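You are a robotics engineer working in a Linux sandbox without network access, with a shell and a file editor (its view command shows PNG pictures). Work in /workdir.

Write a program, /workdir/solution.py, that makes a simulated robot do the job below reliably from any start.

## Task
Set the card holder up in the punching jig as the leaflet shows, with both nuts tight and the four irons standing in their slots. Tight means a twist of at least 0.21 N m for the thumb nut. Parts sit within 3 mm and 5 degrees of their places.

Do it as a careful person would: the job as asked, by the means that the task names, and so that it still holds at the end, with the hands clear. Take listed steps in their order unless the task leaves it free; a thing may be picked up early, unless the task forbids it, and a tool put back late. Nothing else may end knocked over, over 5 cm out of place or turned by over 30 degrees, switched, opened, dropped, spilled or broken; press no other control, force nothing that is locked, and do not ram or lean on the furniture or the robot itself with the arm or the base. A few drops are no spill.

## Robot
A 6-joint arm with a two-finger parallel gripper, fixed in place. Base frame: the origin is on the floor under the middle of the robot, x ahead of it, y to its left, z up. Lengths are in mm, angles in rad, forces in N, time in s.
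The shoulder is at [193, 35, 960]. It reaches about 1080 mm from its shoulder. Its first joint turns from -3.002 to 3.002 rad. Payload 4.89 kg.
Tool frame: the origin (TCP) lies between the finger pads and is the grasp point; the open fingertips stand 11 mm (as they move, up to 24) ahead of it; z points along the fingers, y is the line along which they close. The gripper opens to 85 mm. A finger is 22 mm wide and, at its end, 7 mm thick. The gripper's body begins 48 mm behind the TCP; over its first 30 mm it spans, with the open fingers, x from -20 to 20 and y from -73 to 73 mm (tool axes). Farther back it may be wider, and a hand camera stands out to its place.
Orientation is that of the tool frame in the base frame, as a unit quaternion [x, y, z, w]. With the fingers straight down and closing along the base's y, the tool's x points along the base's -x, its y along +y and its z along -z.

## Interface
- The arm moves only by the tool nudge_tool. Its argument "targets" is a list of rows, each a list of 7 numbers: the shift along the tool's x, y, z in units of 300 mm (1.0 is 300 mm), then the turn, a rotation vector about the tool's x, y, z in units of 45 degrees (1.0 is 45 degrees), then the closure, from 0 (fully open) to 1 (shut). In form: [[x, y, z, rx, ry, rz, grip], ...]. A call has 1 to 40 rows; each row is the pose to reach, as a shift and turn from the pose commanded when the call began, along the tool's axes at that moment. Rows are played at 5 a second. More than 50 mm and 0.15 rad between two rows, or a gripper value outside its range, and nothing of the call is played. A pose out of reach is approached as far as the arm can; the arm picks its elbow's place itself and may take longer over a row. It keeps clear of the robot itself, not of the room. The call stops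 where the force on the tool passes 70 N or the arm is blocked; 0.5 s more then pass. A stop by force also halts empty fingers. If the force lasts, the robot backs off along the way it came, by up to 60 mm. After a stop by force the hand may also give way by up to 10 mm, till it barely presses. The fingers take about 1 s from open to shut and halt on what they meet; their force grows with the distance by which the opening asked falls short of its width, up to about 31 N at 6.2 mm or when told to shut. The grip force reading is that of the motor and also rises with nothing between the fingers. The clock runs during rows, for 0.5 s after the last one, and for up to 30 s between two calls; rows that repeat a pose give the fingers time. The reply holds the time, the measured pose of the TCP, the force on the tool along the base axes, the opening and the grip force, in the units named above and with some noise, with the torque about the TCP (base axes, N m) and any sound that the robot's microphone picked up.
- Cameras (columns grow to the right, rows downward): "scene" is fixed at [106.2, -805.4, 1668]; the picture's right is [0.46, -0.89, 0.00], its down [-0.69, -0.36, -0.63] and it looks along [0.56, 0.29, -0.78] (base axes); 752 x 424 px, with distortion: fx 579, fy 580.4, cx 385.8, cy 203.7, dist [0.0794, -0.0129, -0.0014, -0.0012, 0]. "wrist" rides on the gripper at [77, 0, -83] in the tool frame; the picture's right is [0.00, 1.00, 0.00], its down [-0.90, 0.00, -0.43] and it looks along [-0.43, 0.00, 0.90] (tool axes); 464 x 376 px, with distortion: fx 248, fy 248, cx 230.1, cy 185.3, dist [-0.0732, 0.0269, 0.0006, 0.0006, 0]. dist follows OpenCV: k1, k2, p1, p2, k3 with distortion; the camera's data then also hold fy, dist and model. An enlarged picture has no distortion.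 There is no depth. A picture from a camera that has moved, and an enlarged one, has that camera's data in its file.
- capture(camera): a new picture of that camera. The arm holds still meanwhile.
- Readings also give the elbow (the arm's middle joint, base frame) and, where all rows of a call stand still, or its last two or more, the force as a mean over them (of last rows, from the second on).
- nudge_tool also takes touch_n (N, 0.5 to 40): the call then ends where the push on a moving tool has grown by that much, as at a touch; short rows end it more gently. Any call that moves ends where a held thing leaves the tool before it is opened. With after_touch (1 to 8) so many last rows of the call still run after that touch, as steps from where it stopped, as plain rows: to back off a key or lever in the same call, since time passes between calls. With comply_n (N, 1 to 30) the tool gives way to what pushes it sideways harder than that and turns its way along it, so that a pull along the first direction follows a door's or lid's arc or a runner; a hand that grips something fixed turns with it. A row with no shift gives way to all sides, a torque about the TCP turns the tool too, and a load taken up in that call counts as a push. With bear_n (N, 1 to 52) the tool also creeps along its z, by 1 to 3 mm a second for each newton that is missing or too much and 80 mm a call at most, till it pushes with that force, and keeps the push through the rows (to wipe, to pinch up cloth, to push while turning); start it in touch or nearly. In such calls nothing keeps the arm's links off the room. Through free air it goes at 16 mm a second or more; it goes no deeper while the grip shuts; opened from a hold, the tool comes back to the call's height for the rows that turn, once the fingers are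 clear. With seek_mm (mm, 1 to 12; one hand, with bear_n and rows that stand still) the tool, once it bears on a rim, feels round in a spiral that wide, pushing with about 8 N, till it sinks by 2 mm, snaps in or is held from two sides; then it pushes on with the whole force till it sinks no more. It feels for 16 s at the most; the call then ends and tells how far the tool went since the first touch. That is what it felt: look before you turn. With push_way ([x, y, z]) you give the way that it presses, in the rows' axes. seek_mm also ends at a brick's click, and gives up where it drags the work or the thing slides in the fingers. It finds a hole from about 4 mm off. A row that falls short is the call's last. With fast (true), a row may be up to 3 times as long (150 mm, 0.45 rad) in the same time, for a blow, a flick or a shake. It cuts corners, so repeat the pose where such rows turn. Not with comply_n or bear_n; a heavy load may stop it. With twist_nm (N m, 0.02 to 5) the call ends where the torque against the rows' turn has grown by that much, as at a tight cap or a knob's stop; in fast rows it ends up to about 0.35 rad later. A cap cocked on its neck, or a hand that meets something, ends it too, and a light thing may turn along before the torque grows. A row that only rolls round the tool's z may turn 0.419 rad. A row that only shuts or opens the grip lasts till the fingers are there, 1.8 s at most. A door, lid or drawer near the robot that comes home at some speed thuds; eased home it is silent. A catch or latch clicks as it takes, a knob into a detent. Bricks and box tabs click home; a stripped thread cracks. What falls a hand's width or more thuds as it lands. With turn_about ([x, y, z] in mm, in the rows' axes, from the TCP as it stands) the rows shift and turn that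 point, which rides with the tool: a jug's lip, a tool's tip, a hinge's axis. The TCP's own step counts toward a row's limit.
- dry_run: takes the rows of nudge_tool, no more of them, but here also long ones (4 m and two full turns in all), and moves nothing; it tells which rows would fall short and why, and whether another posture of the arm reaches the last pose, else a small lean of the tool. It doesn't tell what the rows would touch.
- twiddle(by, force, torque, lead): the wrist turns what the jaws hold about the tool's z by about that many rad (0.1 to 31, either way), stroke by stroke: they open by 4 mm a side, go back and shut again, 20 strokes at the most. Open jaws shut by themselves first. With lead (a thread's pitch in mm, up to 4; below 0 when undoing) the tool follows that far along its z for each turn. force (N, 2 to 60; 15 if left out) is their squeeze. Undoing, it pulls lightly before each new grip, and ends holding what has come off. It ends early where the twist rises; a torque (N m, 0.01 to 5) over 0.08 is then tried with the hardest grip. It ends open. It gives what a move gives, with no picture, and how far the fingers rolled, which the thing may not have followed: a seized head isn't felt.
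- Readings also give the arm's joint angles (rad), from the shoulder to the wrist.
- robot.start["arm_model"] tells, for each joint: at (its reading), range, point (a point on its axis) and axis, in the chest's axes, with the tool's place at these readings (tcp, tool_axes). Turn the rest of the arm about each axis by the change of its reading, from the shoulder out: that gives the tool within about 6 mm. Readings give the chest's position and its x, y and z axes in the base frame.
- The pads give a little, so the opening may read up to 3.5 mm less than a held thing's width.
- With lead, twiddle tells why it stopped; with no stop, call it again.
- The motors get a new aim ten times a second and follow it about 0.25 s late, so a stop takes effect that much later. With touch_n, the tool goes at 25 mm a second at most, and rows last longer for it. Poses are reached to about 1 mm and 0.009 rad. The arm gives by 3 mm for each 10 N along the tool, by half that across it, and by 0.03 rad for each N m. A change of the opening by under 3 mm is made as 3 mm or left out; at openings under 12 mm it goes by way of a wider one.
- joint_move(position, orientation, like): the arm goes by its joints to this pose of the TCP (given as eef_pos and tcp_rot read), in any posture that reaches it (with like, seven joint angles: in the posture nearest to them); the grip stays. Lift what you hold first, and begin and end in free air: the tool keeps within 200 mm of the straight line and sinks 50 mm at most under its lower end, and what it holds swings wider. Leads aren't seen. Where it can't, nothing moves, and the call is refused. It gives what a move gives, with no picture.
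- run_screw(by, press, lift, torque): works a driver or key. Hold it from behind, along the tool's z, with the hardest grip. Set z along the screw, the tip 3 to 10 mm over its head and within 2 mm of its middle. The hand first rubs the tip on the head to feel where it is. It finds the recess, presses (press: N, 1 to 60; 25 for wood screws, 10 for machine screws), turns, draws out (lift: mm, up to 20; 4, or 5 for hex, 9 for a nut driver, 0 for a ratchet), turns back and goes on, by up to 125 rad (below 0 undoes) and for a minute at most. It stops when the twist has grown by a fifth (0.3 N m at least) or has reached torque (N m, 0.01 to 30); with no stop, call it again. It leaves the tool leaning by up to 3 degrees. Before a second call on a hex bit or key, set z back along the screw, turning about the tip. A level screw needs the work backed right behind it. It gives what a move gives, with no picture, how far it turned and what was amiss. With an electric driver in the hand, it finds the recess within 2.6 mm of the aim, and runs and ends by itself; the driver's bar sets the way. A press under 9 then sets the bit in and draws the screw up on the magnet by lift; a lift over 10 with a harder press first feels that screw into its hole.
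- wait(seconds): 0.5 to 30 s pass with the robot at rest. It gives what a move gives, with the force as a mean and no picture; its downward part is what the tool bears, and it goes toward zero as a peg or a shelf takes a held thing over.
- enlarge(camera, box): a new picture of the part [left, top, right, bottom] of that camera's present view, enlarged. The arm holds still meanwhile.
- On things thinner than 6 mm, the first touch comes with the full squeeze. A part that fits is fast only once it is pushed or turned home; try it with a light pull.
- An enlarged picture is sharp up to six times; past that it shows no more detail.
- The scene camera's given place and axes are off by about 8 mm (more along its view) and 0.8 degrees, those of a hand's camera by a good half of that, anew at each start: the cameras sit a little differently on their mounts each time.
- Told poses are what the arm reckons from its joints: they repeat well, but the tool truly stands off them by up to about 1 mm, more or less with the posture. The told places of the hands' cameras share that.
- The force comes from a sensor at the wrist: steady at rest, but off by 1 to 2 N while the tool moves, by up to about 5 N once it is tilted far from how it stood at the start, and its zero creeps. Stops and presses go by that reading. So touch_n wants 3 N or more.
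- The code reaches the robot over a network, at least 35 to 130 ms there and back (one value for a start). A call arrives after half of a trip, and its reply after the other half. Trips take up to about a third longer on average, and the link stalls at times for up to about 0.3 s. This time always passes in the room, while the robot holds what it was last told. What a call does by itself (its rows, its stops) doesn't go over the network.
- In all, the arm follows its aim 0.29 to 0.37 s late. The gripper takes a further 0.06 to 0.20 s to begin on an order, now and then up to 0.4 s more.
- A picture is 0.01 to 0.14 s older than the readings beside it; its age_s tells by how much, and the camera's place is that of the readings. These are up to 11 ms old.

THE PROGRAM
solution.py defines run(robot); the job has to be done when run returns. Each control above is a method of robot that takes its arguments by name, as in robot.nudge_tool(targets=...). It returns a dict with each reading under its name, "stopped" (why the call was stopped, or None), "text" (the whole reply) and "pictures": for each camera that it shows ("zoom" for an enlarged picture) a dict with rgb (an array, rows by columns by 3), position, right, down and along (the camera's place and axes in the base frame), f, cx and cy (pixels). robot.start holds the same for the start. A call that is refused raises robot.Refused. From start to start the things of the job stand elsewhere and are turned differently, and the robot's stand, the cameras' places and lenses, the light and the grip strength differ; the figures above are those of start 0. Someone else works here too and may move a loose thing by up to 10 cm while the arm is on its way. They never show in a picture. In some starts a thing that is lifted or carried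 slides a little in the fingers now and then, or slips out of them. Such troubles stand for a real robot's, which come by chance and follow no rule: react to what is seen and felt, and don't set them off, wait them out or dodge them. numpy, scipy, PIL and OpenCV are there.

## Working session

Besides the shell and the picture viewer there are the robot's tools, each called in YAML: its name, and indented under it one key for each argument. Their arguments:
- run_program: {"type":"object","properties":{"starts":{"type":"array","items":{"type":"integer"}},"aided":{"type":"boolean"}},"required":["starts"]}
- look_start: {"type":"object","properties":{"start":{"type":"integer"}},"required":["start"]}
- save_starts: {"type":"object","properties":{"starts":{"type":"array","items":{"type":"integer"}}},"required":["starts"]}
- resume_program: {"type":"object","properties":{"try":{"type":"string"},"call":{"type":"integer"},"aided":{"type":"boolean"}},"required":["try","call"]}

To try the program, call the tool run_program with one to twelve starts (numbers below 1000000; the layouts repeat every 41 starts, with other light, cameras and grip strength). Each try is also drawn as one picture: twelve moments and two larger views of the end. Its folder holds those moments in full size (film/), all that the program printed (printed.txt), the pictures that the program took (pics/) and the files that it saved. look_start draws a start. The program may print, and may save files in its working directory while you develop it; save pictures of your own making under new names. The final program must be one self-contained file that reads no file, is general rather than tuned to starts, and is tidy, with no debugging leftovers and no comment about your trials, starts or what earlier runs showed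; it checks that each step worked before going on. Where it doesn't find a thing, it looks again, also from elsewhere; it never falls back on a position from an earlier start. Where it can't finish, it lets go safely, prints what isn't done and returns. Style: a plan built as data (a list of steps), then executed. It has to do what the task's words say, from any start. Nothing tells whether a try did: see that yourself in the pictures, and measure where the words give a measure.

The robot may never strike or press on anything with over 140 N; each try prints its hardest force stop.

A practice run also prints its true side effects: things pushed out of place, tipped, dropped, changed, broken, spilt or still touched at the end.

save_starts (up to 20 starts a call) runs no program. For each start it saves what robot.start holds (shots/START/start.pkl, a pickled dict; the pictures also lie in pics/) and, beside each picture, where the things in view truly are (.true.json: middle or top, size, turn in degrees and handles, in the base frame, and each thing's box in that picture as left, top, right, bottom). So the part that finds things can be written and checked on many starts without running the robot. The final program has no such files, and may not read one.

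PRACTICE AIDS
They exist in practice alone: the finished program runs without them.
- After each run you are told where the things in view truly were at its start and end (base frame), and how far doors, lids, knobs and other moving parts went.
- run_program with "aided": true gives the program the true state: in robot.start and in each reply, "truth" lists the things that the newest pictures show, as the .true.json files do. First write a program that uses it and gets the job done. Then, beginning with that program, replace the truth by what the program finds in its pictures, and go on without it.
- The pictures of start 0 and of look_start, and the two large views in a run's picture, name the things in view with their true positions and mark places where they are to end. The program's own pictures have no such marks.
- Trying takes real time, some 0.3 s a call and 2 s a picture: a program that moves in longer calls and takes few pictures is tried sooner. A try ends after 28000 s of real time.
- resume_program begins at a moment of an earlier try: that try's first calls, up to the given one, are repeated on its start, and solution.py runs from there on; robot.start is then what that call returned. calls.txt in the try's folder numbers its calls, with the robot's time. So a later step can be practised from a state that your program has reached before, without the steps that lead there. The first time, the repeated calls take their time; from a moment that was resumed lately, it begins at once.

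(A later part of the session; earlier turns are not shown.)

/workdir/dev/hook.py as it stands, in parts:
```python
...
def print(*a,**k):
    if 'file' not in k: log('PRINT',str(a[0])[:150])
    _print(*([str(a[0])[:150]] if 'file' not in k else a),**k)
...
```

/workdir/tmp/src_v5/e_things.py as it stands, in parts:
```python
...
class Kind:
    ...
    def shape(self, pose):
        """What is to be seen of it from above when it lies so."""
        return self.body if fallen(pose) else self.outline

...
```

run_program:
  starts: [20,21,22,23,24,25,26,27,28,29]

```text
start 20: the program ran to its end; ended at 1154 s after 535 calls; force stops 0; side effects: none; picture: runs/048_start20/film.png
truly, at the start (base frame, mm): punching jig middle [771.0, -258.0, 775.0], turned 10.0 degrees; punching pad middle [696.0, 215.0, 760.0], turned -88.0 degrees; tan back panel middle [696.0, 90.0, 764.0], turned -92.0 degrees; brown pocket panel middle [697.0, -35.0, 764.0], turned -87.0 degrees; clear guide plate middle [655.0, -473.0, 779.0], turned -92.0 degrees; fibre washer middle [582.0, -426.0, 765.0], turned -92.0 degrees; fibre washer middle [580.0, -476.0, 765.0], turned -92.0 degrees; narrow stitching iron middle [572.0, -616.0, 807.0], turned -92.0 degrees; narrow stitching iron middle [575.0, -526.0, 807.0], turned -92.0 degrees; wide stitching iron middle [571.0, -661.0, 807.0], turned -92.0 degrees; wide stitching iron middle [573.0, -571.0, 807.0], turned -92.0 degrees; thumb nut middle [657.0, -593.0, 770.0], turned -92.0 degrees; thumb nut middle [655.0, -653.0, 770.0], turned -92.0 degrees; iron tray middle [623.0, -542.0, 765.0], turned -92.0 degrees
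truly, at the end (base frame, mm): punching jig middle [771.0, -258.0, 775.0], turned 9.0 degrees; punching pad middle [771.0, -258.0, 769.0], turned -171.0 degrees; tan back panel middle [771.0, -258.0, 775.0], turned 10.0 degrees; brown pocket panel middle [773.0, -273.0, 777.0], turned 9.0 degrees; clear guide plate middle [771.0, -259.0, 798.0], turned 9.0 degrees; fibre washer middle [827.0, -263.0, 785.0], turned -110.0 degrees; narrow stitching iron middle [812.0, -233.0, 828.0], turned -81.0 degrees; narrow stitching iron middle [722.0, -247.0, 828.0], turned -81.0 degrees; wide stitching iron middle [791.0, -282.0, 830.0], turned 9.0 degrees; wide stitching iron middle [759.0, -288.0, 830.0], turned 9.0 degrees; thumb nut middle [719.0, -281.0, 803.0], turned -106.0 degrees; thumb nut middle [827.0, -263.0, 803.0], turned -104.0 degrees; tape backing scrap middle [988.0, -351.0, 750.0], its own corners [[972.0, -349.0, 750.0], [973.0, -358.0, 750.0], [1002.0, -353.0, 750.0], [1000.0, -346.0, 750.0]], 100% lying open; pencil middle [1024.0, -338.0, 754.0], turned -176.0 degrees; leather card holder middle [1006.0, -132.0, 751.0], turned -69.0 degrees; mallet middle [981.0, -446.0, 757.0], turned -177.0 degrees
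smooth the brown pocket panel: the brown pocket panel does not lie flat

start 21: the program ran to its end; ended at 1229 s after 592 calls; force stops 0; side effects: none; picture: runs/048_start21/film.png
truly, at the start (base frame, mm): punching jig middle [643.0, -392.0, 775.0], turned -171.0 degrees; punching pad middle [577.0, 51.0, 760.0], turned -72.0 degrees; tan back panel middle [613.0, -69.0, 764.0], turned -76.0 degrees; brown pocket panel middle [648.0, -189.0, 764.0], turned -71.0 degrees; clear guide plate middle [602.0, -572.0, 779.0], turned -86.0 degrees; fibre washer middle [524.0, -532.0, 765.0], turned -86.0 degrees; fibre washer middle [527.0, -582.0, 765.0], turned -86.0 degrees; narrow stitching iron middle [532.0, -722.0, 807.0], turned -86.0 degrees; narrow stitching iron middle [526.0, -632.0, 807.0], turned -86.0 degrees; wide stitching iron middle [535.0, -767.0, 807.0], turned -86.0 degrees; wide stitching iron middle [529.0, -677.0, 807.0], turned -86.0 degrees; thumb nut middle [614.0, -691.0, 770.0], turned -86.0 degrees; thumb nut middle [618.0, -751.0, 770.0], turned -86.0 degrees; leather tray middle [613.0, -69.0, 756.0], turned -74.0 degrees
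truly, at the end (base frame, mm): punching jig middle [643.0, -393.0, 775.0], turned -171.0 degrees; punching pad middle [643.0, -393.0, 769.0], turned 9.0 degrees; tan back panel middle [644.0, -393.0, 775.0], turned 9.0 degrees; brown pocket panel middle [641.0, -378.0, 777.0], turned -171.0 degrees; clear guide plate middle [643.0, -392.0, 798.0], turned -171.0 degrees; fibre washer middle [695.0, -370.0, 785.0], turned -96.0 degrees; fibre washer middle [587.0, -386.0, 785.0], turned -81.0 degrees; narrow stitching iron middle [600.0, -418.0, 828.0], turned -81.0 degrees; narrow stitching iron middle [690.0, -404.0, 828.0], turned -81.0 degrees; wide stitching iron middle [624.0, -368.0, 830.0], turned 9.0 degrees; wide stitching iron middle [655.0, -363.0, 830.0], turned 9.0 degrees; thumb nut middle [695.0, -370.0, 803.0], turned -105.0 degrees; thumb nut middle [587.0, -387.0, 803.0], turned -75.0 degrees; iron tray middle [570.0, -645.0, 765.0], turned -87.0 degrees; leather tray middle [613.0, -69.0, 756.0], turned -74.0 degrees; tape backing scrap middle [938.0, -451.0, 750.0], its own corners [[922.0, -449.0, 750.0], [923.0, -458.0, 750.0], [952.0, -453.0, 750.0], [950.0, -446.0, 750.0]], 100% lying open

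start 22: the program ran to its end; ended at 1435 s after 732 calls; force stops 0; side effects: none; picture: runs/048_start22/film.png
truly, at the start (base frame, mm): punching jig middle [676.0, -141.0, 775.0], turned -99.0 degrees; punching pad middle [590.0, 304.0, 760.0], turned -99.0 degrees; tan back panel middle [567.0, 182.0, 764.0], turned -103.0 degrees; brown pocket panel middle [543.0, 59.0, 764.0], turned -98.0 degrees; clear guide plate middle [568.0, -379.0, 779.0], turned -95.0 degrees; fibre washer middle [497.0, -327.0, 765.0], turned -95.0 degrees; fibre washer middle [493.0, -377.0, 765.0], turned -95.0 degrees; narrow stitching iron middle [476.0, -516.0, 807.0], turned -95.0 degrees; narrow stitching iron middle [484.0, -426.0, 807.0], turned -95.0 degrees; wide stitching iron middle [472.0, -561.0, 807.0], turned -95.0 degrees; wide stitching iron middle [480.0, -471.0, 807.0], turned -95.0 degrees; thumb nut middle [562.0, -499.0, 770.0], turned -95.0 degrees; thumb nut middle [556.0, -558.0, 770.0], turned -95.0 degrees; iron tray middle [531.0, -446.0, 765.0], turned -95.0 degrees
truly, at the end (base frame, mm): punching jig middle [676.0, -141.0, 775.0], turned -99.0 degrees; punching pad middle [676.0, -141.0, 769.0], turned 80.0 degrees; tan back panel middle [676.0, -141.0, 775.0], turned 81.0 degrees; brown pocket panel middle [662.0, -139.0, 777.0], turned -98.0 degrees; clear guide plate middle [676.0, -141.0, 798.0], turned -98.0 degrees; fibre washer middle [653.0, -193.0, 785.0], turned -38.0 degrees; narrow stitching iron middle [688.0, -188.0, 828.0], turned -8.0 degrees; narrow stitching iron middle [702.0, -98.0, 828.0], turned -8.0 degrees; wide stitching iron middle [645.0, -153.0, 830.0], turned -98.0 degrees; wide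 stitching iron middle [649.0, -121.0, 830.0], turned -98.0 degrees; thumb nut middle [670.0, -85.0, 803.0], turned -40.0 degrees; thumb nut middle [654.0, -193.0, 803.0], turned -32.0 degrees; tape backing scrap middle [888.0, -251.0, 750.0], its own corners [[872.0, -249.0, 750.0], [873.0, -258.0, 750.0], [902.0, -253.0, 750.0], [900.0, -246.0, 750.0]], 100% lying open; pencil middle [924.0, -238.0, 754.0], turned -176.0 degrees; leather card holder middle [906.0, -32.0, 751.0], turned -69.0 degrees; iron tray middle [529.0, -445.0, 765.0], turned -96.0 degrees
lay the punching pad: the punching pad does not go onto its seat
start the left thumb nut: the arm stopped: stopped in row 5: the held thing left the tool; the commanded pose is now the measured one

start 23: the program ran to its end; ended at 1203 s after 592 calls; force stops 0; side effects: none; picture: runs/048_start23/film.png
truly, at the start (base frame, mm): punching jig middle [820.0, -313.0, 775.0], turned 157.0 degrees; punching pad middle [750.0, 147.0, 760.0], turned -95.0 degrees; tan back panel middle [735.0, 23.0, 764.0], turned -99.0 degrees; brown pocket panel middle [720.0, -101.0, 764.0], turned -94.0 degrees; clear guide plate middle [715.0, -513.0, 779.0], turned -93.0 degrees; fibre washer middle [643.0, -463.0, 765.0], turned -93.0 degrees; fibre washer middle [640.0, -513.0, 765.0], turned -93.0 degrees; narrow stitching iron middle [628.0, -653.0, 807.0], turned -93.0 degrees; narrow stitching iron middle [633.0, -563.0, 807.0], turned -93.0 degrees; wide stitching iron middle [625.0, -698.0, 807.0], turned -93.0 degrees; wide stitching iron middle [630.0, -608.0, 807.0], turned -93.0 degrees; thumb nut middle [713.0, -633.0, 770.0], turned -93.0 degrees; thumb nut middle [709.0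, -693.0, 770.0], turned -93.0 degrees
truly, at the end (base frame, mm): punching jig middle [820.0, -313.0, 775.0], turned 157.0 degrees; punching pad middle [820.0, -314.0, 769.0], turned 157.0 degrees; tan back panel middle [820.0, -314.0, 775.0], turned -23.0 degrees; brown pocket panel middle [826.0, -300.0, 777.0], turned 157.0 degrees; clear guide plate middle [820.0, -314.0, 798.0], turned 157.0 degrees; fibre washer middle [876.0, -321.0, 785.0], turned -142.0 degrees; narrow stitching iron middle [770.0, -313.0, 828.0], turned -113.0 degrees; narrow stitching iron middle [854.0, -348.0, 828.0], turned -113.0 degrees; wide stitching iron middle [816.0, -283.0, 830.0], turned -23.0 degrees; wide stitching iron middle [847.0, -293.0, 830.0], turned -23.0 degrees; thumb nut middle [876.0, -322.0, 803.0], turned -106.0 degrees; thumb nut middle [775.0, -279.0, 803.0], turned -120.0 degrees; tape backing scrap middle [1038.0, -401.0, 750.0], its own corners [[1021.0, -400.0, 750.0], [1023.0, -408.0, 750.0], [1052.0, -403.0, 750.0], [1050.0, -396.0, 750.0]], 100% lying open; leather card holder middle [1056.0, -183.0, 751.0], turned -69.0 degrees; pencil middle [1074.0, -388.0, 754.0], turned -176.0 degrees; four-prong pricking iron middle [1121.0, -289.0, 752.0], turned -37.0 degrees

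start 24: the program ran to its end; ended at 1279 s after 683 calls; force stops 0; side effects: none; picture: runs/048_start24/film.png
truly, at the start (base frame, mm): punching jig middle [620.0, -360.0, 775.0], turned -90.0 degrees; punching pad middle [600.0, 98.0, 760.0], turned -100.0 degrees; tan back panel middle [574.0, -24.0, 764.0], turned -104.0 degrees; brown pocket panel middle [547.0, -147.0, 764.0], turned -99.0 degrees; clear guide plate middle [576.0, -555.0, 779.0], turned -96.0 degrees; fibre washer middle [507.0, -502.0, 765.0], turned -96.0 degrees; fibre washer middle [501.0, -552.0, 765.0], turned -96.0 degrees; narrow stitching iron middle [482.0, -691.0, 807.0], turned -96.0 degrees; narrow stitching iron middle [492.0, -601.0, 807.0], turned -96.0 degrees; wide stitching iron middle [477.0, -735.0, 807.0], turned -96.0 degrees; wide stitching iron middle [487.0, -646.0, 807.0], turned -96.0 degrees; thumb nut middle [568.0, -675.0, 770.0], turned -96.0 degrees; thumb nut middle [562.0, -734.0, 770.0], turned -96.0 degrees; leather tray middle [574.0, -24.0, 756.0], turned -102.0 degrees; double-sided tape roll middle [841.0, 106.0, 758.0], turned -90.0 degrees; lining cloth middle [902.0, -6.0, 756.0], its own corners [[740.0, 176.0, 750.0], [711.0, 20.0, 750.0], [972.0, -188.0, 751.0], [1067.0, 15.0, 756.0]], 100% lying open
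truly, at the end (base frame, mm): punching jig middle [619.0, -360.0, 775.0], turned -90.0 degrees; punching pad middle [619.0, -360.0, 769.0], turned 90.0 degrees; tan back panel middle [620.0, -360.0, 775.0], turned -90.0 degrees; brown pocket panel middle [604.0, -360.0, 777.0], turned -90.0 degrees; clear guide plate middle [618.0, -360.0, 798.0], turned -90.0 degrees; fibre washer middle [604.0, -415.0, 785.0], turned -29.0 degrees; narrow stitching iron middle [637.0, -404.0, 828.0], turned 0.0 degrees; narrow stitching iron middle [637.0, -313.0, 828.0], turned 0.0 degrees; wide stitching iron middle [590.0, -376.0, 830.0], turned -90.0 degrees; wide stitching iron middle [589.0, -344.0, 830.0], turned -90.0 degrees; thumb nut middle [605.0, -305.0, 803.0], turned -24.0 degrees; thumb nut middle [605.0, -414.0, 803.0], turned -23.0 degrees; iron tray middle [534.0, -621.0, 765.0], turned -96.0 degrees; tape backing scrap middle [888.0, -451.0, 750.0], its own corners [[871.0, -450.0, 750.0], [873.0, -458.0, 750.0], [902.0, -453.0, 750.0], [900.0, -446.0, 750.0]], 100% lying open; pencil middle [924.0, -438.0, 754.0], turned -176.0 degrees; leather card holder middle [906.0, -233.0, 751.0], turned -69.0 degrees
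stand the left wide stitching iron: the arm stopped: stopped in row 5: the held thing left the tool; the commanded pose is now the measured one
stand the left wide stitching iron: the wide stitching iron is not to be found
stand the right wide stitching iron: the wide stitching iron does not sit in its place

start 25: the program ran to its end; ended at 1128 s after 560 calls; force stops 0; side effects: none; picture: runs/048_start25/film.png
truly, at the start (base frame, mm): punching jig middle [678.0, -231.0, 775.0], turned 92.0 degrees; punching pad middle [514.0, 80.0, 760.0], turned -89.0 degrees; tan back panel middle [513.0, -45.0, 764.0], turned -93.0 degrees; brown pocket panel middle [512.0, -170.0, 764.0], turned -88.0 degrees; clear guide plate middle [551.0, -463.0, 779.0], turned -88.0 degrees; fibre washer middle [475.0, -420.0, 765.0], turned -88.0 degrees; fibre washer middle [476.0, -470.0, 765.0], turned -88.0 degrees; narrow stitching iron middle [477.0, -610.0, 807.0], turned -88.0 degrees; narrow stitching iron middle [474.0, -520.0, 807.0], turned -88.0 degrees; wide stitching iron middle [478.0, -655.0, 807.0], turned -88.0 degrees; wide stitching iron middle [475.0, -565.0, 807.0], turned -88.0 degrees; thumb nut middle [560.0, -583.0, 770.0], turned -88.0 degrees; thumb nut middle [562.0, -643.0, 770.0], turned -88.0 degrees
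truly, at the end (base frame, mm): punching jig middle [678.0, -231.0, 775.0], turned 92.0 degrees; punching pad middle [678.0, -231.0, 769.0], turned -88.0 degrees; tan back panel middle [678.0, -231.0, 775.0], turned -88.0 degrees; brown pocket panel middle [693.0, -231.0, 777.0], turned 92.0 degrees; clear guide plate middle [678.0, -231.0, 798.0], turned 92.0 degrees; fibre washer middle [694.0, -285.0, 785.0], turned -28.0 degrees; narrow stitching iron middle [658.0, -185.0, 828.0], turned 2.0 degrees; narrow stitching iron middle [661.0, -276.0, 828.0], turned 2.0 degrees; wide stitching iron middle [705.0, -214.0, 830.0], turned -88.0 degrees; wide stitching iron middle [706.0, -246.0, 830.0], turned -88.0 degrees; thumb nut middle [694.0, -285.0, 803.0], turned -17.0 degrees; thumb nut middle [690.0, -176.0, 803.0], turned -52.0 degrees; leather card holder middle [906.0, -132.0, 751.0], turned -69.0 degrees; tape backing scrap middle [888.0, -351.0, 750.0], its own corners [[872.0, -349.0, 750.0], [873.0, -358.0, 750.0], [902.0, -353.0, 750.0], [900.0, -346.0, 750.0]], 100% lying open; pencil middle [924.0, -338.0, 754.0], turned -176.0 degrees; leather tray middle [513.0, -45.0, 756.0], turned -91.0 degrees

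start 26: the program ran to its end; ended at 1129 s after 550 calls; force stops 0; side effects: none; picture: runs/048_start26/film.png
truly, at the start (base frame, mm): punching jig middle [632.0, 281.0, 775.0], turned 54.0 degrees; punching pad middle [250.0, 622.0, 760.0], turned -34.0 degrees; tan back panel middle [351.0, 548.0, 764.0], turned -38.0 degrees; brown pocket panel middle [452.0, 475.0, 764.0], turned -33.0 degrees; clear guide plate middle [721.0, 136.0, 779.0], turned -46.0 degrees; fibre washer middle [636.0, 117.0, 765.0], turned -46.0 degrees; fibre washer middle [670.0, 80.0, 765.0], turned -46.0 degrees; narrow stitching iron middle [764.0, -24.0, 807.0], turned -46.0 degrees; narrow stitching iron middle [702.0, 42.0, 807.0], turned -46.0 degrees; wide stitching iron middle [795.0, -56.0, 807.0], turned -46.0 degrees; wide stitching iron middle [733.0, 9.0, 807.0], turned -46.0 degrees; thumb nut middle [807.0, 53.0, 770.0], turned -46.0 degrees; thumb nut middle [849.0, 9.0, 770.0], turned -46.0 degrees; iron tray middle [748.0, 65.0, 765.0], turned -46.0 degrees
truly, at the end (base frame, mm): punching jig middle [632.0, 281.0, 775.0], turned 54.0 degrees; punching pad middle [633.0, 281.0, 769.0], turned -126.0 degrees; tan back panel middle [632.0, 282.0, 775.0], turned 53.0 degrees; brown pocket panel middle [644.0, 272.0, 777.0], turned 53.0 degrees; clear guide plate middle [633.0, 282.0, 798.0], turned 54.0 degrees; fibre washer middle [676.0, 317.0, 785.0], turned -66.0 degrees; narrow stitching iron middle [646.0, 331.0, 828.0], turned -36.0 degrees; narrow stitching iron middle [589.0, 255.0, 828.0], turned -37.0 degrees; wide stitching iron middle [664.0, 278.0, 830.0], turned 54.0 degrees; wide stitching iron middle [645.0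, 253.0, 830.0], turned 54.0 degrees; thumb nut middle [611.0, 229.0, 803.0], turned -60.0 degrees; thumb nut middle [676.0, 317.0, 803.0], turned -60.0 degrees; iron tray middle [746.0, 62.0, 765.0], turned -47.0 degrees; punching leaflet middle [977.0, 119.0, 883.0], turned -57.0 degrees; pencil middle [893.0, 485.0, 754.0], turned -131.0 degrees; mallet middle [938.0, 378.0, 757.0], turned -132.0 degrees
lay the punching pad: the arm stopped: stopped in row 18: the held thing left the tool; the commanded pose is now the measured one
smooth the brown pocket panel: the brown pocket panel does not lie flat

start 27: the program ran to its end; ended at 1116 s after 546 calls; force stops 0; side effects: none; picture: runs/048_start27/film.png
truly, at the start (base frame, mm): punching jig middle [699.0, -302.0, 775.0], turned -174.0 degrees; punching pad middle [565.0, 109.0, 760.0], turned -90.0 degrees; tan back panel middle [559.0, -16.0, 764.0], turned -94.0 degrees; brown pocket panel middle [554.0, -141.0, 764.0], turned -89.0 degrees; clear guide plate middle [609.0, -535.0, 779.0], turned -89.0 degrees; fibre washer middle [533.0, -492.0, 765.0], turned -89.0 degrees; fibre washer middle [534.0, -542.0, 765.0], turned -89.0 degrees; narrow stitching iron middle [534.0, -682.0, 807.0], turned -89.0 degrees; narrow stitching iron middle [532.0, -592.0, 807.0], turned -89.0 degrees; wide stitching iron middle [535.0, -727.0, 807.0], turned -89.0 degrees; wide stitching iron middle [533.0, -637.0, 807.0], turned -89.0 degrees; thumb nut middle [617.0, -655.0, 770.0], turned -89.0 degrees; thumb nut middle [619.0, -715.0, 770.0], turned -89.0 degrees; leather tray middle [559.0, -16.0, 756.0], turned -92.0 degrees
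truly, at the end (base frame, mm): punching jig middle [699.0, -302.0, 775.0], turned -174.0 degrees; punching pad middle [699.0, -302.0, 769.0], turned 6.0 degrees; tan back panel middle [699.0, -302.0, 775.0], turned 6.0 degrees; brown pocket panel middle [697.0, -288.0, 777.0], turned -174.0 degrees; clear guide plate middle [699.0, -302.0, 798.0], turned -174.0 degrees; fibre washer middle [752.0, -282.0, 785.0], turned -99.0 degrees; fibre washer middle [643.0, -293.0, 785.0], turned -83.0 degrees; narrow stitching iron middle [655.0, -326.0, 828.0], turned -84.0 degrees; narrow stitching iron middle [745.0, -317.0, 828.0], turned -84.0 degrees; wide stitching iron middle [680.0, -275.0, 830.0], turned 6.0 degrees; wide stitching iron middle [712.0, -274.0, 830.0], turned 6.0 degrees; thumb nut middle [752.0, -282.0, 803.0], turned -108.0 degrees; thumb nut middle [643.0, -294.0, 803.0], turned -77.0 degrees; leather tray middle [559.0, -16.0, 756.0], turned -92.0 degrees; tape backing scrap middle [938.0, -401.0, 750.0], its own corners [[921.0, -400.0, 750.0], [923.0, -408.0, 750.0], [952.0, -403.0, 750.0], [950.0, -396.0, 750.0]], 100% lying open; leather card holder middle [956.0, -183.0, 751.0], turned -69.0 degrees

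start 28: the program ran to its end; ended at 1235 s after 583 calls; force stops 0; side effects: none; picture: runs/048_start28/film.png
truly, at the start (base frame, mm): punching jig middle [661.0, -328.0, 775.0], turned -11.0 degrees; punching pad middle [703.0, 151.0, 760.0], turned -101.0 degrees; tan back panel middle [674.0, 29.0, 764.0], turned -105.0 degrees; brown pocket panel middle [646.0, -93.0, 764.0], turned -100.0 degrees; clear guide plate middle [651.0, -497.0, 779.0], turned -89.0 degrees; fibre washer middle [575.0, -453.0, 765.0], turned -89.0 degrees; fibre washer middle [576.0, -503.0, 765.0], turned -89.0 degrees; narrow stitching iron middle [574.0, -643.0, 807.0], turned -89.0 degrees; narrow stitching iron middle [573.0, -553.0, 807.0], turned -89.0 degrees; wide stitching iron middle [574.0, -688.0, 807.0], turned -89.0 degrees; wide stitching iron middle [573.0, -598.0, 807.0], turned -89.0 degrees; thumb nut middle [657.0, -617.0, 770.0], turned -89.0 degrees; thumb nut middle [658.0, -677.0, 770.0], turned -89.0 degrees
truly, at the end (base frame, mm): punching jig middle [661.0, -328.0, 775.0], turned -11.0 degrees; punching pad middle [661.0, -329.0, 769.0], turned 169.0 degrees; tan back panel middle [662.0, -328.0, 775.0], turned -11.0 degrees; brown pocket panel middle [658.0, -342.0, 777.0], turned -11.0 degrees; clear guide plate middle [661.0, -329.0, 798.0], turned -11.0 degrees; fibre washer middle [712.0, -352.0, 785.0], turned -99.0 degrees; narrow stitching iron middle [709.0, -318.0, 828.0], turned -101.0 degrees; narrow stitching iron middle [619.0, -301.0, 828.0], turned -101.0 degrees; wide stitching iron middle [671.0, -360.0, 830.0], turned -11.0 degrees; wide stitching iron middle [641.0, -355.0, 830.0], turned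 -11.0 degrees; thumb nut middle [605.0, -332.0, 803.0], turned -125.0 degrees; thumb nut middle [712.0, -352.0, 803.0], turned -93.0 degrees; iron tray middle [619.0, -568.0, 765.0], turned -90.0 degrees; tape backing scrap middle [988.0, -401.0, 750.0], its own corners [[971.0, -400.0, 750.0], [973.0, -408.0, 750.0], [1002.0, -403.0, 750.0], [1000.0, -396.0, 750.0]], 100% lying open; punching leaflet middle [824.0, -707.0, 883.0], turned -102.0 degrees; pencil middle [1024.0, -388.0, 754.0], turned -176.0 degrees
stand the right wide stitching iron: the arm stopped: stopped in row 5: the held thing left the tool; the commanded pose is now the measured one
stand the right wide stitching iron: the arm stopped: stopped in row 5: the held thing left the tool; the commanded pose is now the measured one

start 29: the program ran to its end; ended at 1242 s after 618 calls; force stops 0; side effects: none; picture: runs/048_start29/film.png
truly, at the start (base frame, mm): punching jig middle [677.0, -297.0, 775.0], turned -3.0 degrees; punching pad middle [603.0, 183.0, 760.0], turned -77.0 degrees; tan back panel middle [626.0, 61.0, 764.0], turned -81.0 degrees; brown pocket panel middle [649.0, -62.0, 764.0], turned -76.0 degrees; clear guide plate middle [620.0, -460.0, 779.0], turned -90.0 degrees; fibre washer middle [545.0, -415.0, 765.0], turned -90.0 degrees; fibre washer middle [545.0, -465.0, 765.0], turned -90.0 degrees; narrow stitching iron middle [541.0, -605.0, 807.0], turned -90.0 degrees; narrow stitching iron middle [541.0, -515.0, 807.0], turned -90.0 degrees; wide stitching iron middle [541.0, -650.0, 807.0], turned -90.0 degrees; wide stitching iron middle [541.0, -560.0, 807.0], turned -90.0 degrees; thumb nut middle [625.0, -580.0, 770.0], turned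 -90.0 degrees; thumb nut middle [625.0, -640.0, 770.0], turned -90.0 degrees; iron tray middle [590.0, -530.0, 765.0], turned -90.0 degrees
truly, at the end (base frame, mm): punching jig middle [677.0, -297.0, 775.0], turned -3.0 degrees; punching pad middle [677.0, -297.0, 769.0], turned -3.0 degrees; tan back panel middle [677.0, -297.0, 775.0], turned -3.0 degrees; brown pocket panel middle [677.0, -313.0, 777.0], turned -3.0 degrees; clear guide plate middle [677.0, -297.0, 798.0], turned -4.0 degrees; fibre washer middle [730.0, -313.0, 785.0], turned -63.0 degrees; narrow stitching iron middle [725.0, -281.0, 828.0], turned -94.0 degrees; narrow stitching iron middle [634.0, -275.0, 828.0], turned -94.0 degrees; wide stitching iron middle [691.0, -327.0, 830.0], turned -4.0 degrees; wide stitching iron middle [660.0, -325.0, 830.0], turned -4.0 degrees; thumb nut middle [622.0, -308.0, 803.0], turned -126.0 degrees; thumb nut middle [731.0, -314.0, 803.0], turned -117.0 degrees; iron tray middle [589.0, -530.0, 765.0], turned -90.0 degrees; tape backing scrap middle [938.0, -351.0, 750.0], its own corners [[922.0, -349.0, 750.0], [923.0, -358.0, 750.0], [952.0, -353.0, 750.0], [950.0, -346.0, 750.0]], 100% lying open; pencil middle [974.0, -338.0, 754.0], turned -176.0 degrees; punching leaflet middle [775.0, -657.0, 883.0], turned -102.0 degrees
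start the right thumb nut: the arm stopped: stopped in row 5: the held thing left the tool; the commanded pose is now the measured one
stand the left narrow stitching iron: the arm stopped: stopped in row 8: the held thing left the tool; the commanded pose is now the measured one
```

```bash
cd /workdir && ls runs/048_start24 | head; cat runs/048_start24/printed.txt; cat > dev/ends.py <<'EOF'
"""ends.py < rows: start; jig x y yaw; then name x y z yaw ..."""
import sys,math,numpy as np
S={'pad':[(0,0,769,0)],'back':[(0,0,775,0)],'pock':[(0,-14.4,777,0)],'plate':[(0,0,798,0)],'w':[(-54.55,-14,785,None),(54.55,-14,785,None)],
   'n':[(-45.5,19,828,90),(45.5,19,828,90)],'W':[(-16,-28,830,0),(16,-28,830,0)],'nut':[(-54.55,-14,803,None),(54.55,-14,803,None)]}
for l in sys.stdin:
    if not l.strip(): continue
    p=[q.split() for q in l.split(';')]; jx,jy,ja=map(float,p[1]); a=math.radians(ja); R=np.array([[math.cos(a),math.sin(a)],[-math.sin(a),math.cos(a)]]); out=[]
    for q in p[2:]:
        x,y,z,yaw=map(float,q[1:]); v=R@(x-jx,y-jy); s=min(S[q[0]],key=lambda s:np.hypot(*(v-s[:2]))); d=np.linalg.norm(np.r_[v-s[:2],z-s[2]]); per=360 if q[0] in('pock','plate') else 180
        t=0 if s[3] is None else (yaw-ja-s[3]+per/2)%per-per/2
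        out.append('%s %.1f%s'%(q[0],d,'/%d°'%t if abs(t)>1 else ''))
    print(p[0][0],' '.join(out))
EOF
python3 dev/ends.py <<'EOF'
20;771 -258 9;pad 771 -258 769 -171;back 771 -258 775 10;pock 773 -273 777 9;plate 771 -259 798 9;w 827 -263 785 0;n 812 -233 828 -81;n 722 -247 828 -81;W 791 -282 830 9;W 759 -288 830 9;nut 719 -281 803 0;nut 827 -263 803 0
21;643 -393 -171;pad 643 -393 769 9;back 644 -393 775 9;pock 641 -378 777 -171;plate 643 -392 798 -171;w 695 -370 785 0;w 587 -386 785 0;n 600 -418 828 -81;n 690 -404 828 -81;W 624 -368 830 9;W 655 -363 830 9;nut 695 -370 803 0;nut 587 -387 803 0
22;676 -141 -99;pad 676 -141 769 80;back 676 -141 775 81;pock 662 -139 777 -98;plate 676 -141 798 -98;w 653 -193 785 0;n 688 -188 828 -8;n 702 -98 828 -8;W 645 -153 830 -98;W 649 -121 830 -98;nut 670 -85 803 0;nut 654 -193 803 0
23;820 -313 157;pad 820 -314 769 157;back 820 -314 775 -23;pock 826 -300 777 157;plate 820 -314 798 157;w 876 -321 785 0;n 770 -313 828 -113;n 854 -348 828 -113;W 816 -283 830 -23;W 847 -293 830 -23;nut 876 -322 803 0;nut 775 -279 803 0
24;619 -360 -90;pad 619 -360 769 90;back 620 -360 775 -90;pock 604 -360 777 -90;plate 618 -360 798 -90;w 604 -415 785 0;n 637 -404 828 0;n 637 -313 828 0;W 590 -376 830 -90;W 589 -344 830 -90;nut 605 -305 803 0;nut 605 -414 803 0
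25;678 -231 92;pad 678 -231 769 -88;back 678 -231 775 -88;pock 693 -231 777 92;plate 678 -231 798 92;w 694 -285 785 0;n 658 -185 828 2;n 661 -276 828 2;W 705 -214 830 -88;W 706 -246 830 -88;nut 694 -285 803 0;nut 690 -176 803 0
26;632 281 54;pad 633 281 769 -126;back 632 282 775 53;pock 644 272 777 53;plate 633 282 798 54;w 676 317 785 0;n 646 331 828 -36;n 589 255 828 -37;W 664 278 830 54;W 645 253 830 54;nut 611 229 803 0;nut 676 317 803 0
27;699 -302 -174;pad 699 -302 769 6;back 699 -302 775 6;pock 697 -288 777 -174;plate 699 -302 798 -174;w 752 -282 785 0;w 643 -293 785 0;n 655 -326 828 -84;n 745 -317 828 -84;W 680 -275 830 6;W 712 -274 830 6;nut 752 -282 803 0;nut 643 -294 803 0
28;661 -328 -11;pad 661 -329 769 169;back 662 -328 775 -11;pock 658 -342 777 -11;plate 661 -329 798 -11;w 712 -352 785 0;n 709 -318 828 -101;n 619 -301 828 -101;W 671 -360 830 -11;W 641 -355 830 -11;nut 605 -332 803 0;nut 712 -352 803 0
29;677 -297 -3;pad 677 -297 769 -3;back 677 -297 775 -3;pock 677 -313 777 -3;plate 677 -297 798 -4;w 730 -313 785 0;n 725 -281 828 -94;n 634 -275 828 -94;W 691 -327 830 -4;W 660 -325 830 -4;nut 622 -308 803 0;nut 731 -314 803 0
EOF
```

```text
calls.txt
film
film.png
pics
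printed.txt
solution.py
stand the left wide stitching iron: the arm stopped: stopped in row 5: the held thing left the tool; the commanded pose is now the measured one
stand the left wide stitching iron: the wide stitching iron is not to be found
stand the right wide stitching iron: the wide stitching iron does not sit in its place
20 pad 0.0 back 0.0 pock 0.8 plate 1.0 w 0.3 n 1.3 n 1.3 W 1.2 W 0.6 nut 0.7 nut 0.3
21 pad 0.0 back 1.0 pock 0.8 plate 1.0 w 0.7 w 1.7 n 1.4 n 1.1 W 1.2 W 0.6 nut 0.7 nut 0.7
22 pad 0.0 back 0.0 pock 0.3 plate 0.0 w 0.7 n 1.0 n 1.0 W 1.0 W 1.9 nut 0.7 nut 0.5
23 pad 1.0 back 1.0 pock 0.5 plate 1.0 w 0.5 n 0.8 n 0.5 W 2.0 W 1.4 nut 0.7 nut 0.3
24 pad 0.0 back 1.0 pock 0.6 plate 1.0 w 1.1 n 1.8 n 1.8 W 1.0 W 2.0 nut 0.5 nut 0.5
25 pad 0.0 back 0.0 pock 0.8 plate 0.0 w 0.1 n 1.3 n 1.2 W 0.4 W 0.5 nut 0.1 nut 0.1
26 pad 1.0 back 1.0 pock 0.6 plate 1.4 w 0.6 n 3.3 n 1.0 W 0.5 W 1.4 nut 0.4 nut 0.6
27 pad 0.0 back 0.0 pock 0.6 plate 0.0 w 0.4 w 0.8 n 0.8 n 1.5 W 0.8 W 1.5 nut 0.4 nut 0.4
28 pad 1.0 back 1.0 pock 0.3 plate 1.0 w 0.2 n 0.3 n 1.0 W 1.5 W 2.8 nut 0.7 nut 0.2
29 pad 0.0 back 0.0 pock 1.8 plate 0.0 w 1.1 n 1.7 n 1.6 W 1.3 W 1.0 nut 0.2 nut 0.3
```

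View /workdir/runs/048_start24/film.png

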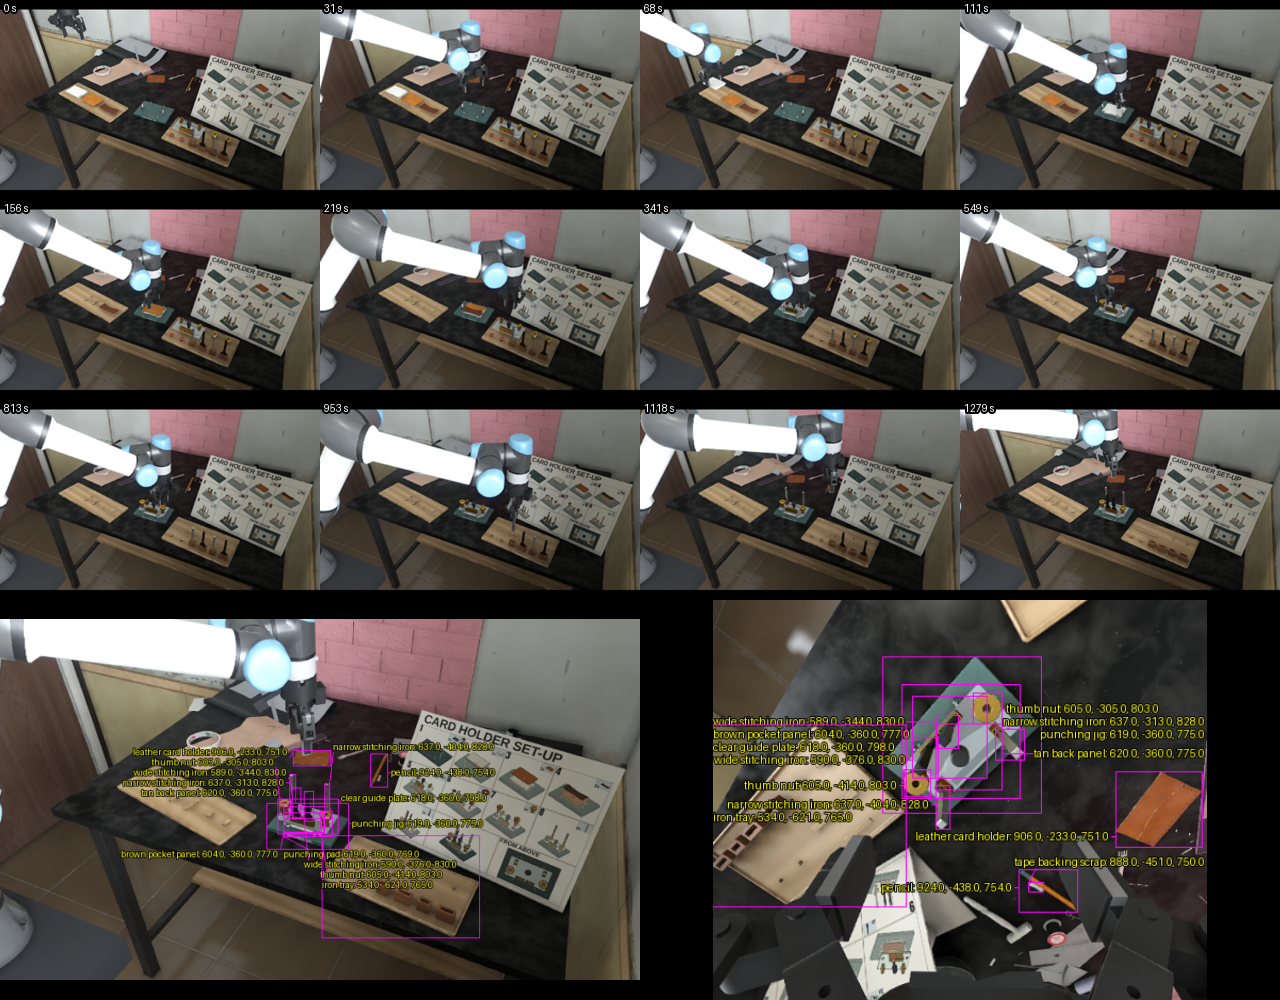

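```bash
cd /workdir && ls runs/048_start22/pics | grep png | head -60 | tr '\n' ' '; echo; awk '$4=="enlarge"||$4=="capture"{printf "%s:%s ",$1,$2}' runs/048_start22/calls.txt | cut -c1-700; echo; ls runs/048_start24/pics | grep png | tail -75 | tr '\n' ' '; awk '$4=="enlarge"{printf "%s:%d ",$1,$2}' runs/048_start24/calls.txt | tail -c 700; cat runs/048_start22/pics/0*12_zoom.json | head -c 600
```

```text
000_scene.png 000_wrist.png 001_scene.png 005_zoom.png 006_scene.png 010_zoom.png 011_scene.png 016_zoom.png 020_zoom.png 023_zoom.png 027_zoom.png 032_zoom.png 036_zoom.png 040_zoom.png 051_zoom.png 063_zoom.png 064_zoom.png 074_zoom.png 075_zoom.png 086_zoom.png 087_zoom.png 102_zoom.png 103_zoom.png 119_zoom.png 120_zoom.png 130_zoom.png 131_zoom.png 143_zoom.png 144_zoom.png 164_zoom.png 165_zoom.png 188_zoom.png 189_zoom.png 210_zoom.png 211_zoom.png 221_zoom.png 222_zoom.png 236_zoom.png 237_zoom.png 255_zoom.png 265_zoom.png 266_zoom.png 272_zoom.png 273_zoom.png 285_zoom.png 286_zoom.png 300_zoom.png 301_zoom.png 310_zoom.png 311_zoom.png 316_zoom.png 317_zoom.png 327_zoom.png 332_zoom.png 341_zoom.png 342_zoom.png 348_zoom.png 349_zoom.png 363_zoom.png 365_zoom.png 
1:0.1 4:7.5 5:8.2 8:13.9 9:14.4 13:22.3 16:27.7 19:31.4 22:36.0 26:44.7 29:48.9 32:53.2 41:70.7 50:88.7 51:88.9 59:103.2 60:103.3 68:117.5 69:117.7 82:136.0 83:136.2 96:158.7 97:158.8 106:173.1 107:173.2 117:189.3 118:189.5 136:214.8 137:215.0 157:247.6 158:247.8 177:275.0 178:275.1 187:287.1 188:287.2 201:310.1 202:310.2 218:341.1 227:357.8 228:357.9 234:368.0 235:368.2 246:386.7 247:386.9 260:408.2 261:408.3 269:420.9 270:421.0 275:426.6 276:426.9 285:443.6 290:450.1 298:463.4 299:463.6 305:474.4 306:474.6 319:501.5 321:503.9 330:518.6 331:518.8 341:535.9 344:540.4 346:543.0 355:558.5 356:558.7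 362:569.7 366:575.8 368:578.4 376:592.5 377:592.7 386:608.0 389:612.8 391:615.1 401:631.8 405:63

516_zoom.png 517_zoom.png 520_zoom.png 521_zoom.png 529_zoom.png 532_zoom.png 542_zoom.png 543_zoom.png 547_zoom.png 548_zoom.png 556_zoom.png 559_zoom.png 568_zoom.png 571_zoom.png 574_zoom.png 575_zoom.png 576_zoom.png 577_zoom.png 580_zoom.png 581_zoom.png 582_zoom.png 583_zoom.png 587_zoom.png 588_zoom.png 589_zoom.png 590_zoom.png 593_zoom.png 596_zoom.png 599_zoom.png 602_zoom.png 605_zoom.png 606_zoom.png 607_zoom.png 608_zoom.png 611_zoom.png 614_zoom.png 617_zoom.png 620_zoom.png 623_zoom.png 625_zoom.png 629_zoom.png 630_zoom.png 631_zoom.png 632_zoom.png 635_zoom.png 638_zoom.png 640_zoom.png 643_zoom.png 646_zoom.png 649_zoom.png 652_zoom.png 653_zoom.png 654_zoom.png 655_zoom.png 658_zoom.png 661_zoom.png 666_zoom.png 669_zoom.png 673_zoom.png 685_zoom.png 686_zoom.png 689_zoom.png 690_zoom.png 697_zoom.png 701_zoom.png 713_zoom.png 714_zoom.png 717_zoom.png 718_zoom.png 727_zoom.png 728_zoom.png 729_zoom.png 730_zoom.png 734_zoom.png 737_zoom.png 37:909 446:922 447:923 458:942 466:957 467:957 470:960 471:960 479:976 482:981 492:1000 493:1000 496:1003 497:1004 505:1019 508:1024 517:1039 520:1042 523:1046 524:1047 525:1048 526:1048 529:1052 530:1053 531:1054 532:1054 535:1059 536:1059 537:1060 538:1061 541:1065 544:1067 547:1075 550:1078 553:1085 554:1086 555:1087 556:1087 559:1091 562:1094 565:1100 568:1103 571:1110 573:1112 576:1118 577:1119 578:1120 579:1121 582:1124 585:1127 587:1133 590:1135 593:1143 596:1146 599:1153 600:1154 601:1154 602:1155 605:1160 608:1163 613:1172 616:1174 619:1179 631:1201 632:1201 635:1204 636:1204 643:1217 647:1224 658:1244 659:1244 662:1249 663:1250 672:1266 673:1266 674:1267 675:1267 679:1273 682:1276 cat: 'runs/048_start22/pics/0*12_zoom.json':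 No such file or directory
```

```bash
cd /workdir && cat > dev/mont.py <<'EOF'
"""mont.py RUN out cols nums..."""
import sys,cv2,numpy as np
r,out,c=sys.argv[1],sys.argv[2],int(sys.argv[3]); I=[]
for n in sys.argv[4:]:
    im=cv2.imread('/workdir/runs/%s/pics/%03d_zoom.png'%(r,int(n))); im=cv2.resize(im,(420,int(420*im.shape[0]/im.shape[1]))); im=cv2.resize(im,(420,340)); cv2.putText(im,n,(5,22),0,.7,(0,255,255),2); I.append(im)
while len(I)%c: I.append(0*I[0])
cv2.imwrite('/workdir/tmp/'+out,np.vstack([np.hstack(I[i:i+c]) for i in range(0,len(I),c)]))
EOF
python3 dev/mont.py 048_start22 m22.png 3 51 63 64 75 211 266; python3 dev/mont.py 048_start24 m24.png 3 559 568 571 666 669 673; sed -n '41,62p' runs/048_start22/calls.txt | awk '{printf "%s:%s:%s ",$1,$2,substr($4,1,3)}'
```

```text
41:70.7:enl 42:71.9:nud 43:74.9:nud 44:76.8:nud 45:78.6:nud 46:80.5:nud 47:85.4:nud 48:87.4:nud 49:88.6:nud 50:88.7:enl 51:88.9:enl 52:90.2:nud 53:91.7:nud 54:93.3:nud 55:98.4:nud 56:100.8:nud 57:101.9:nud 58:103.1:nud 59:103.2:enl 60:103.3:enl 61:104.6:nud 62:106.2:nud 
```

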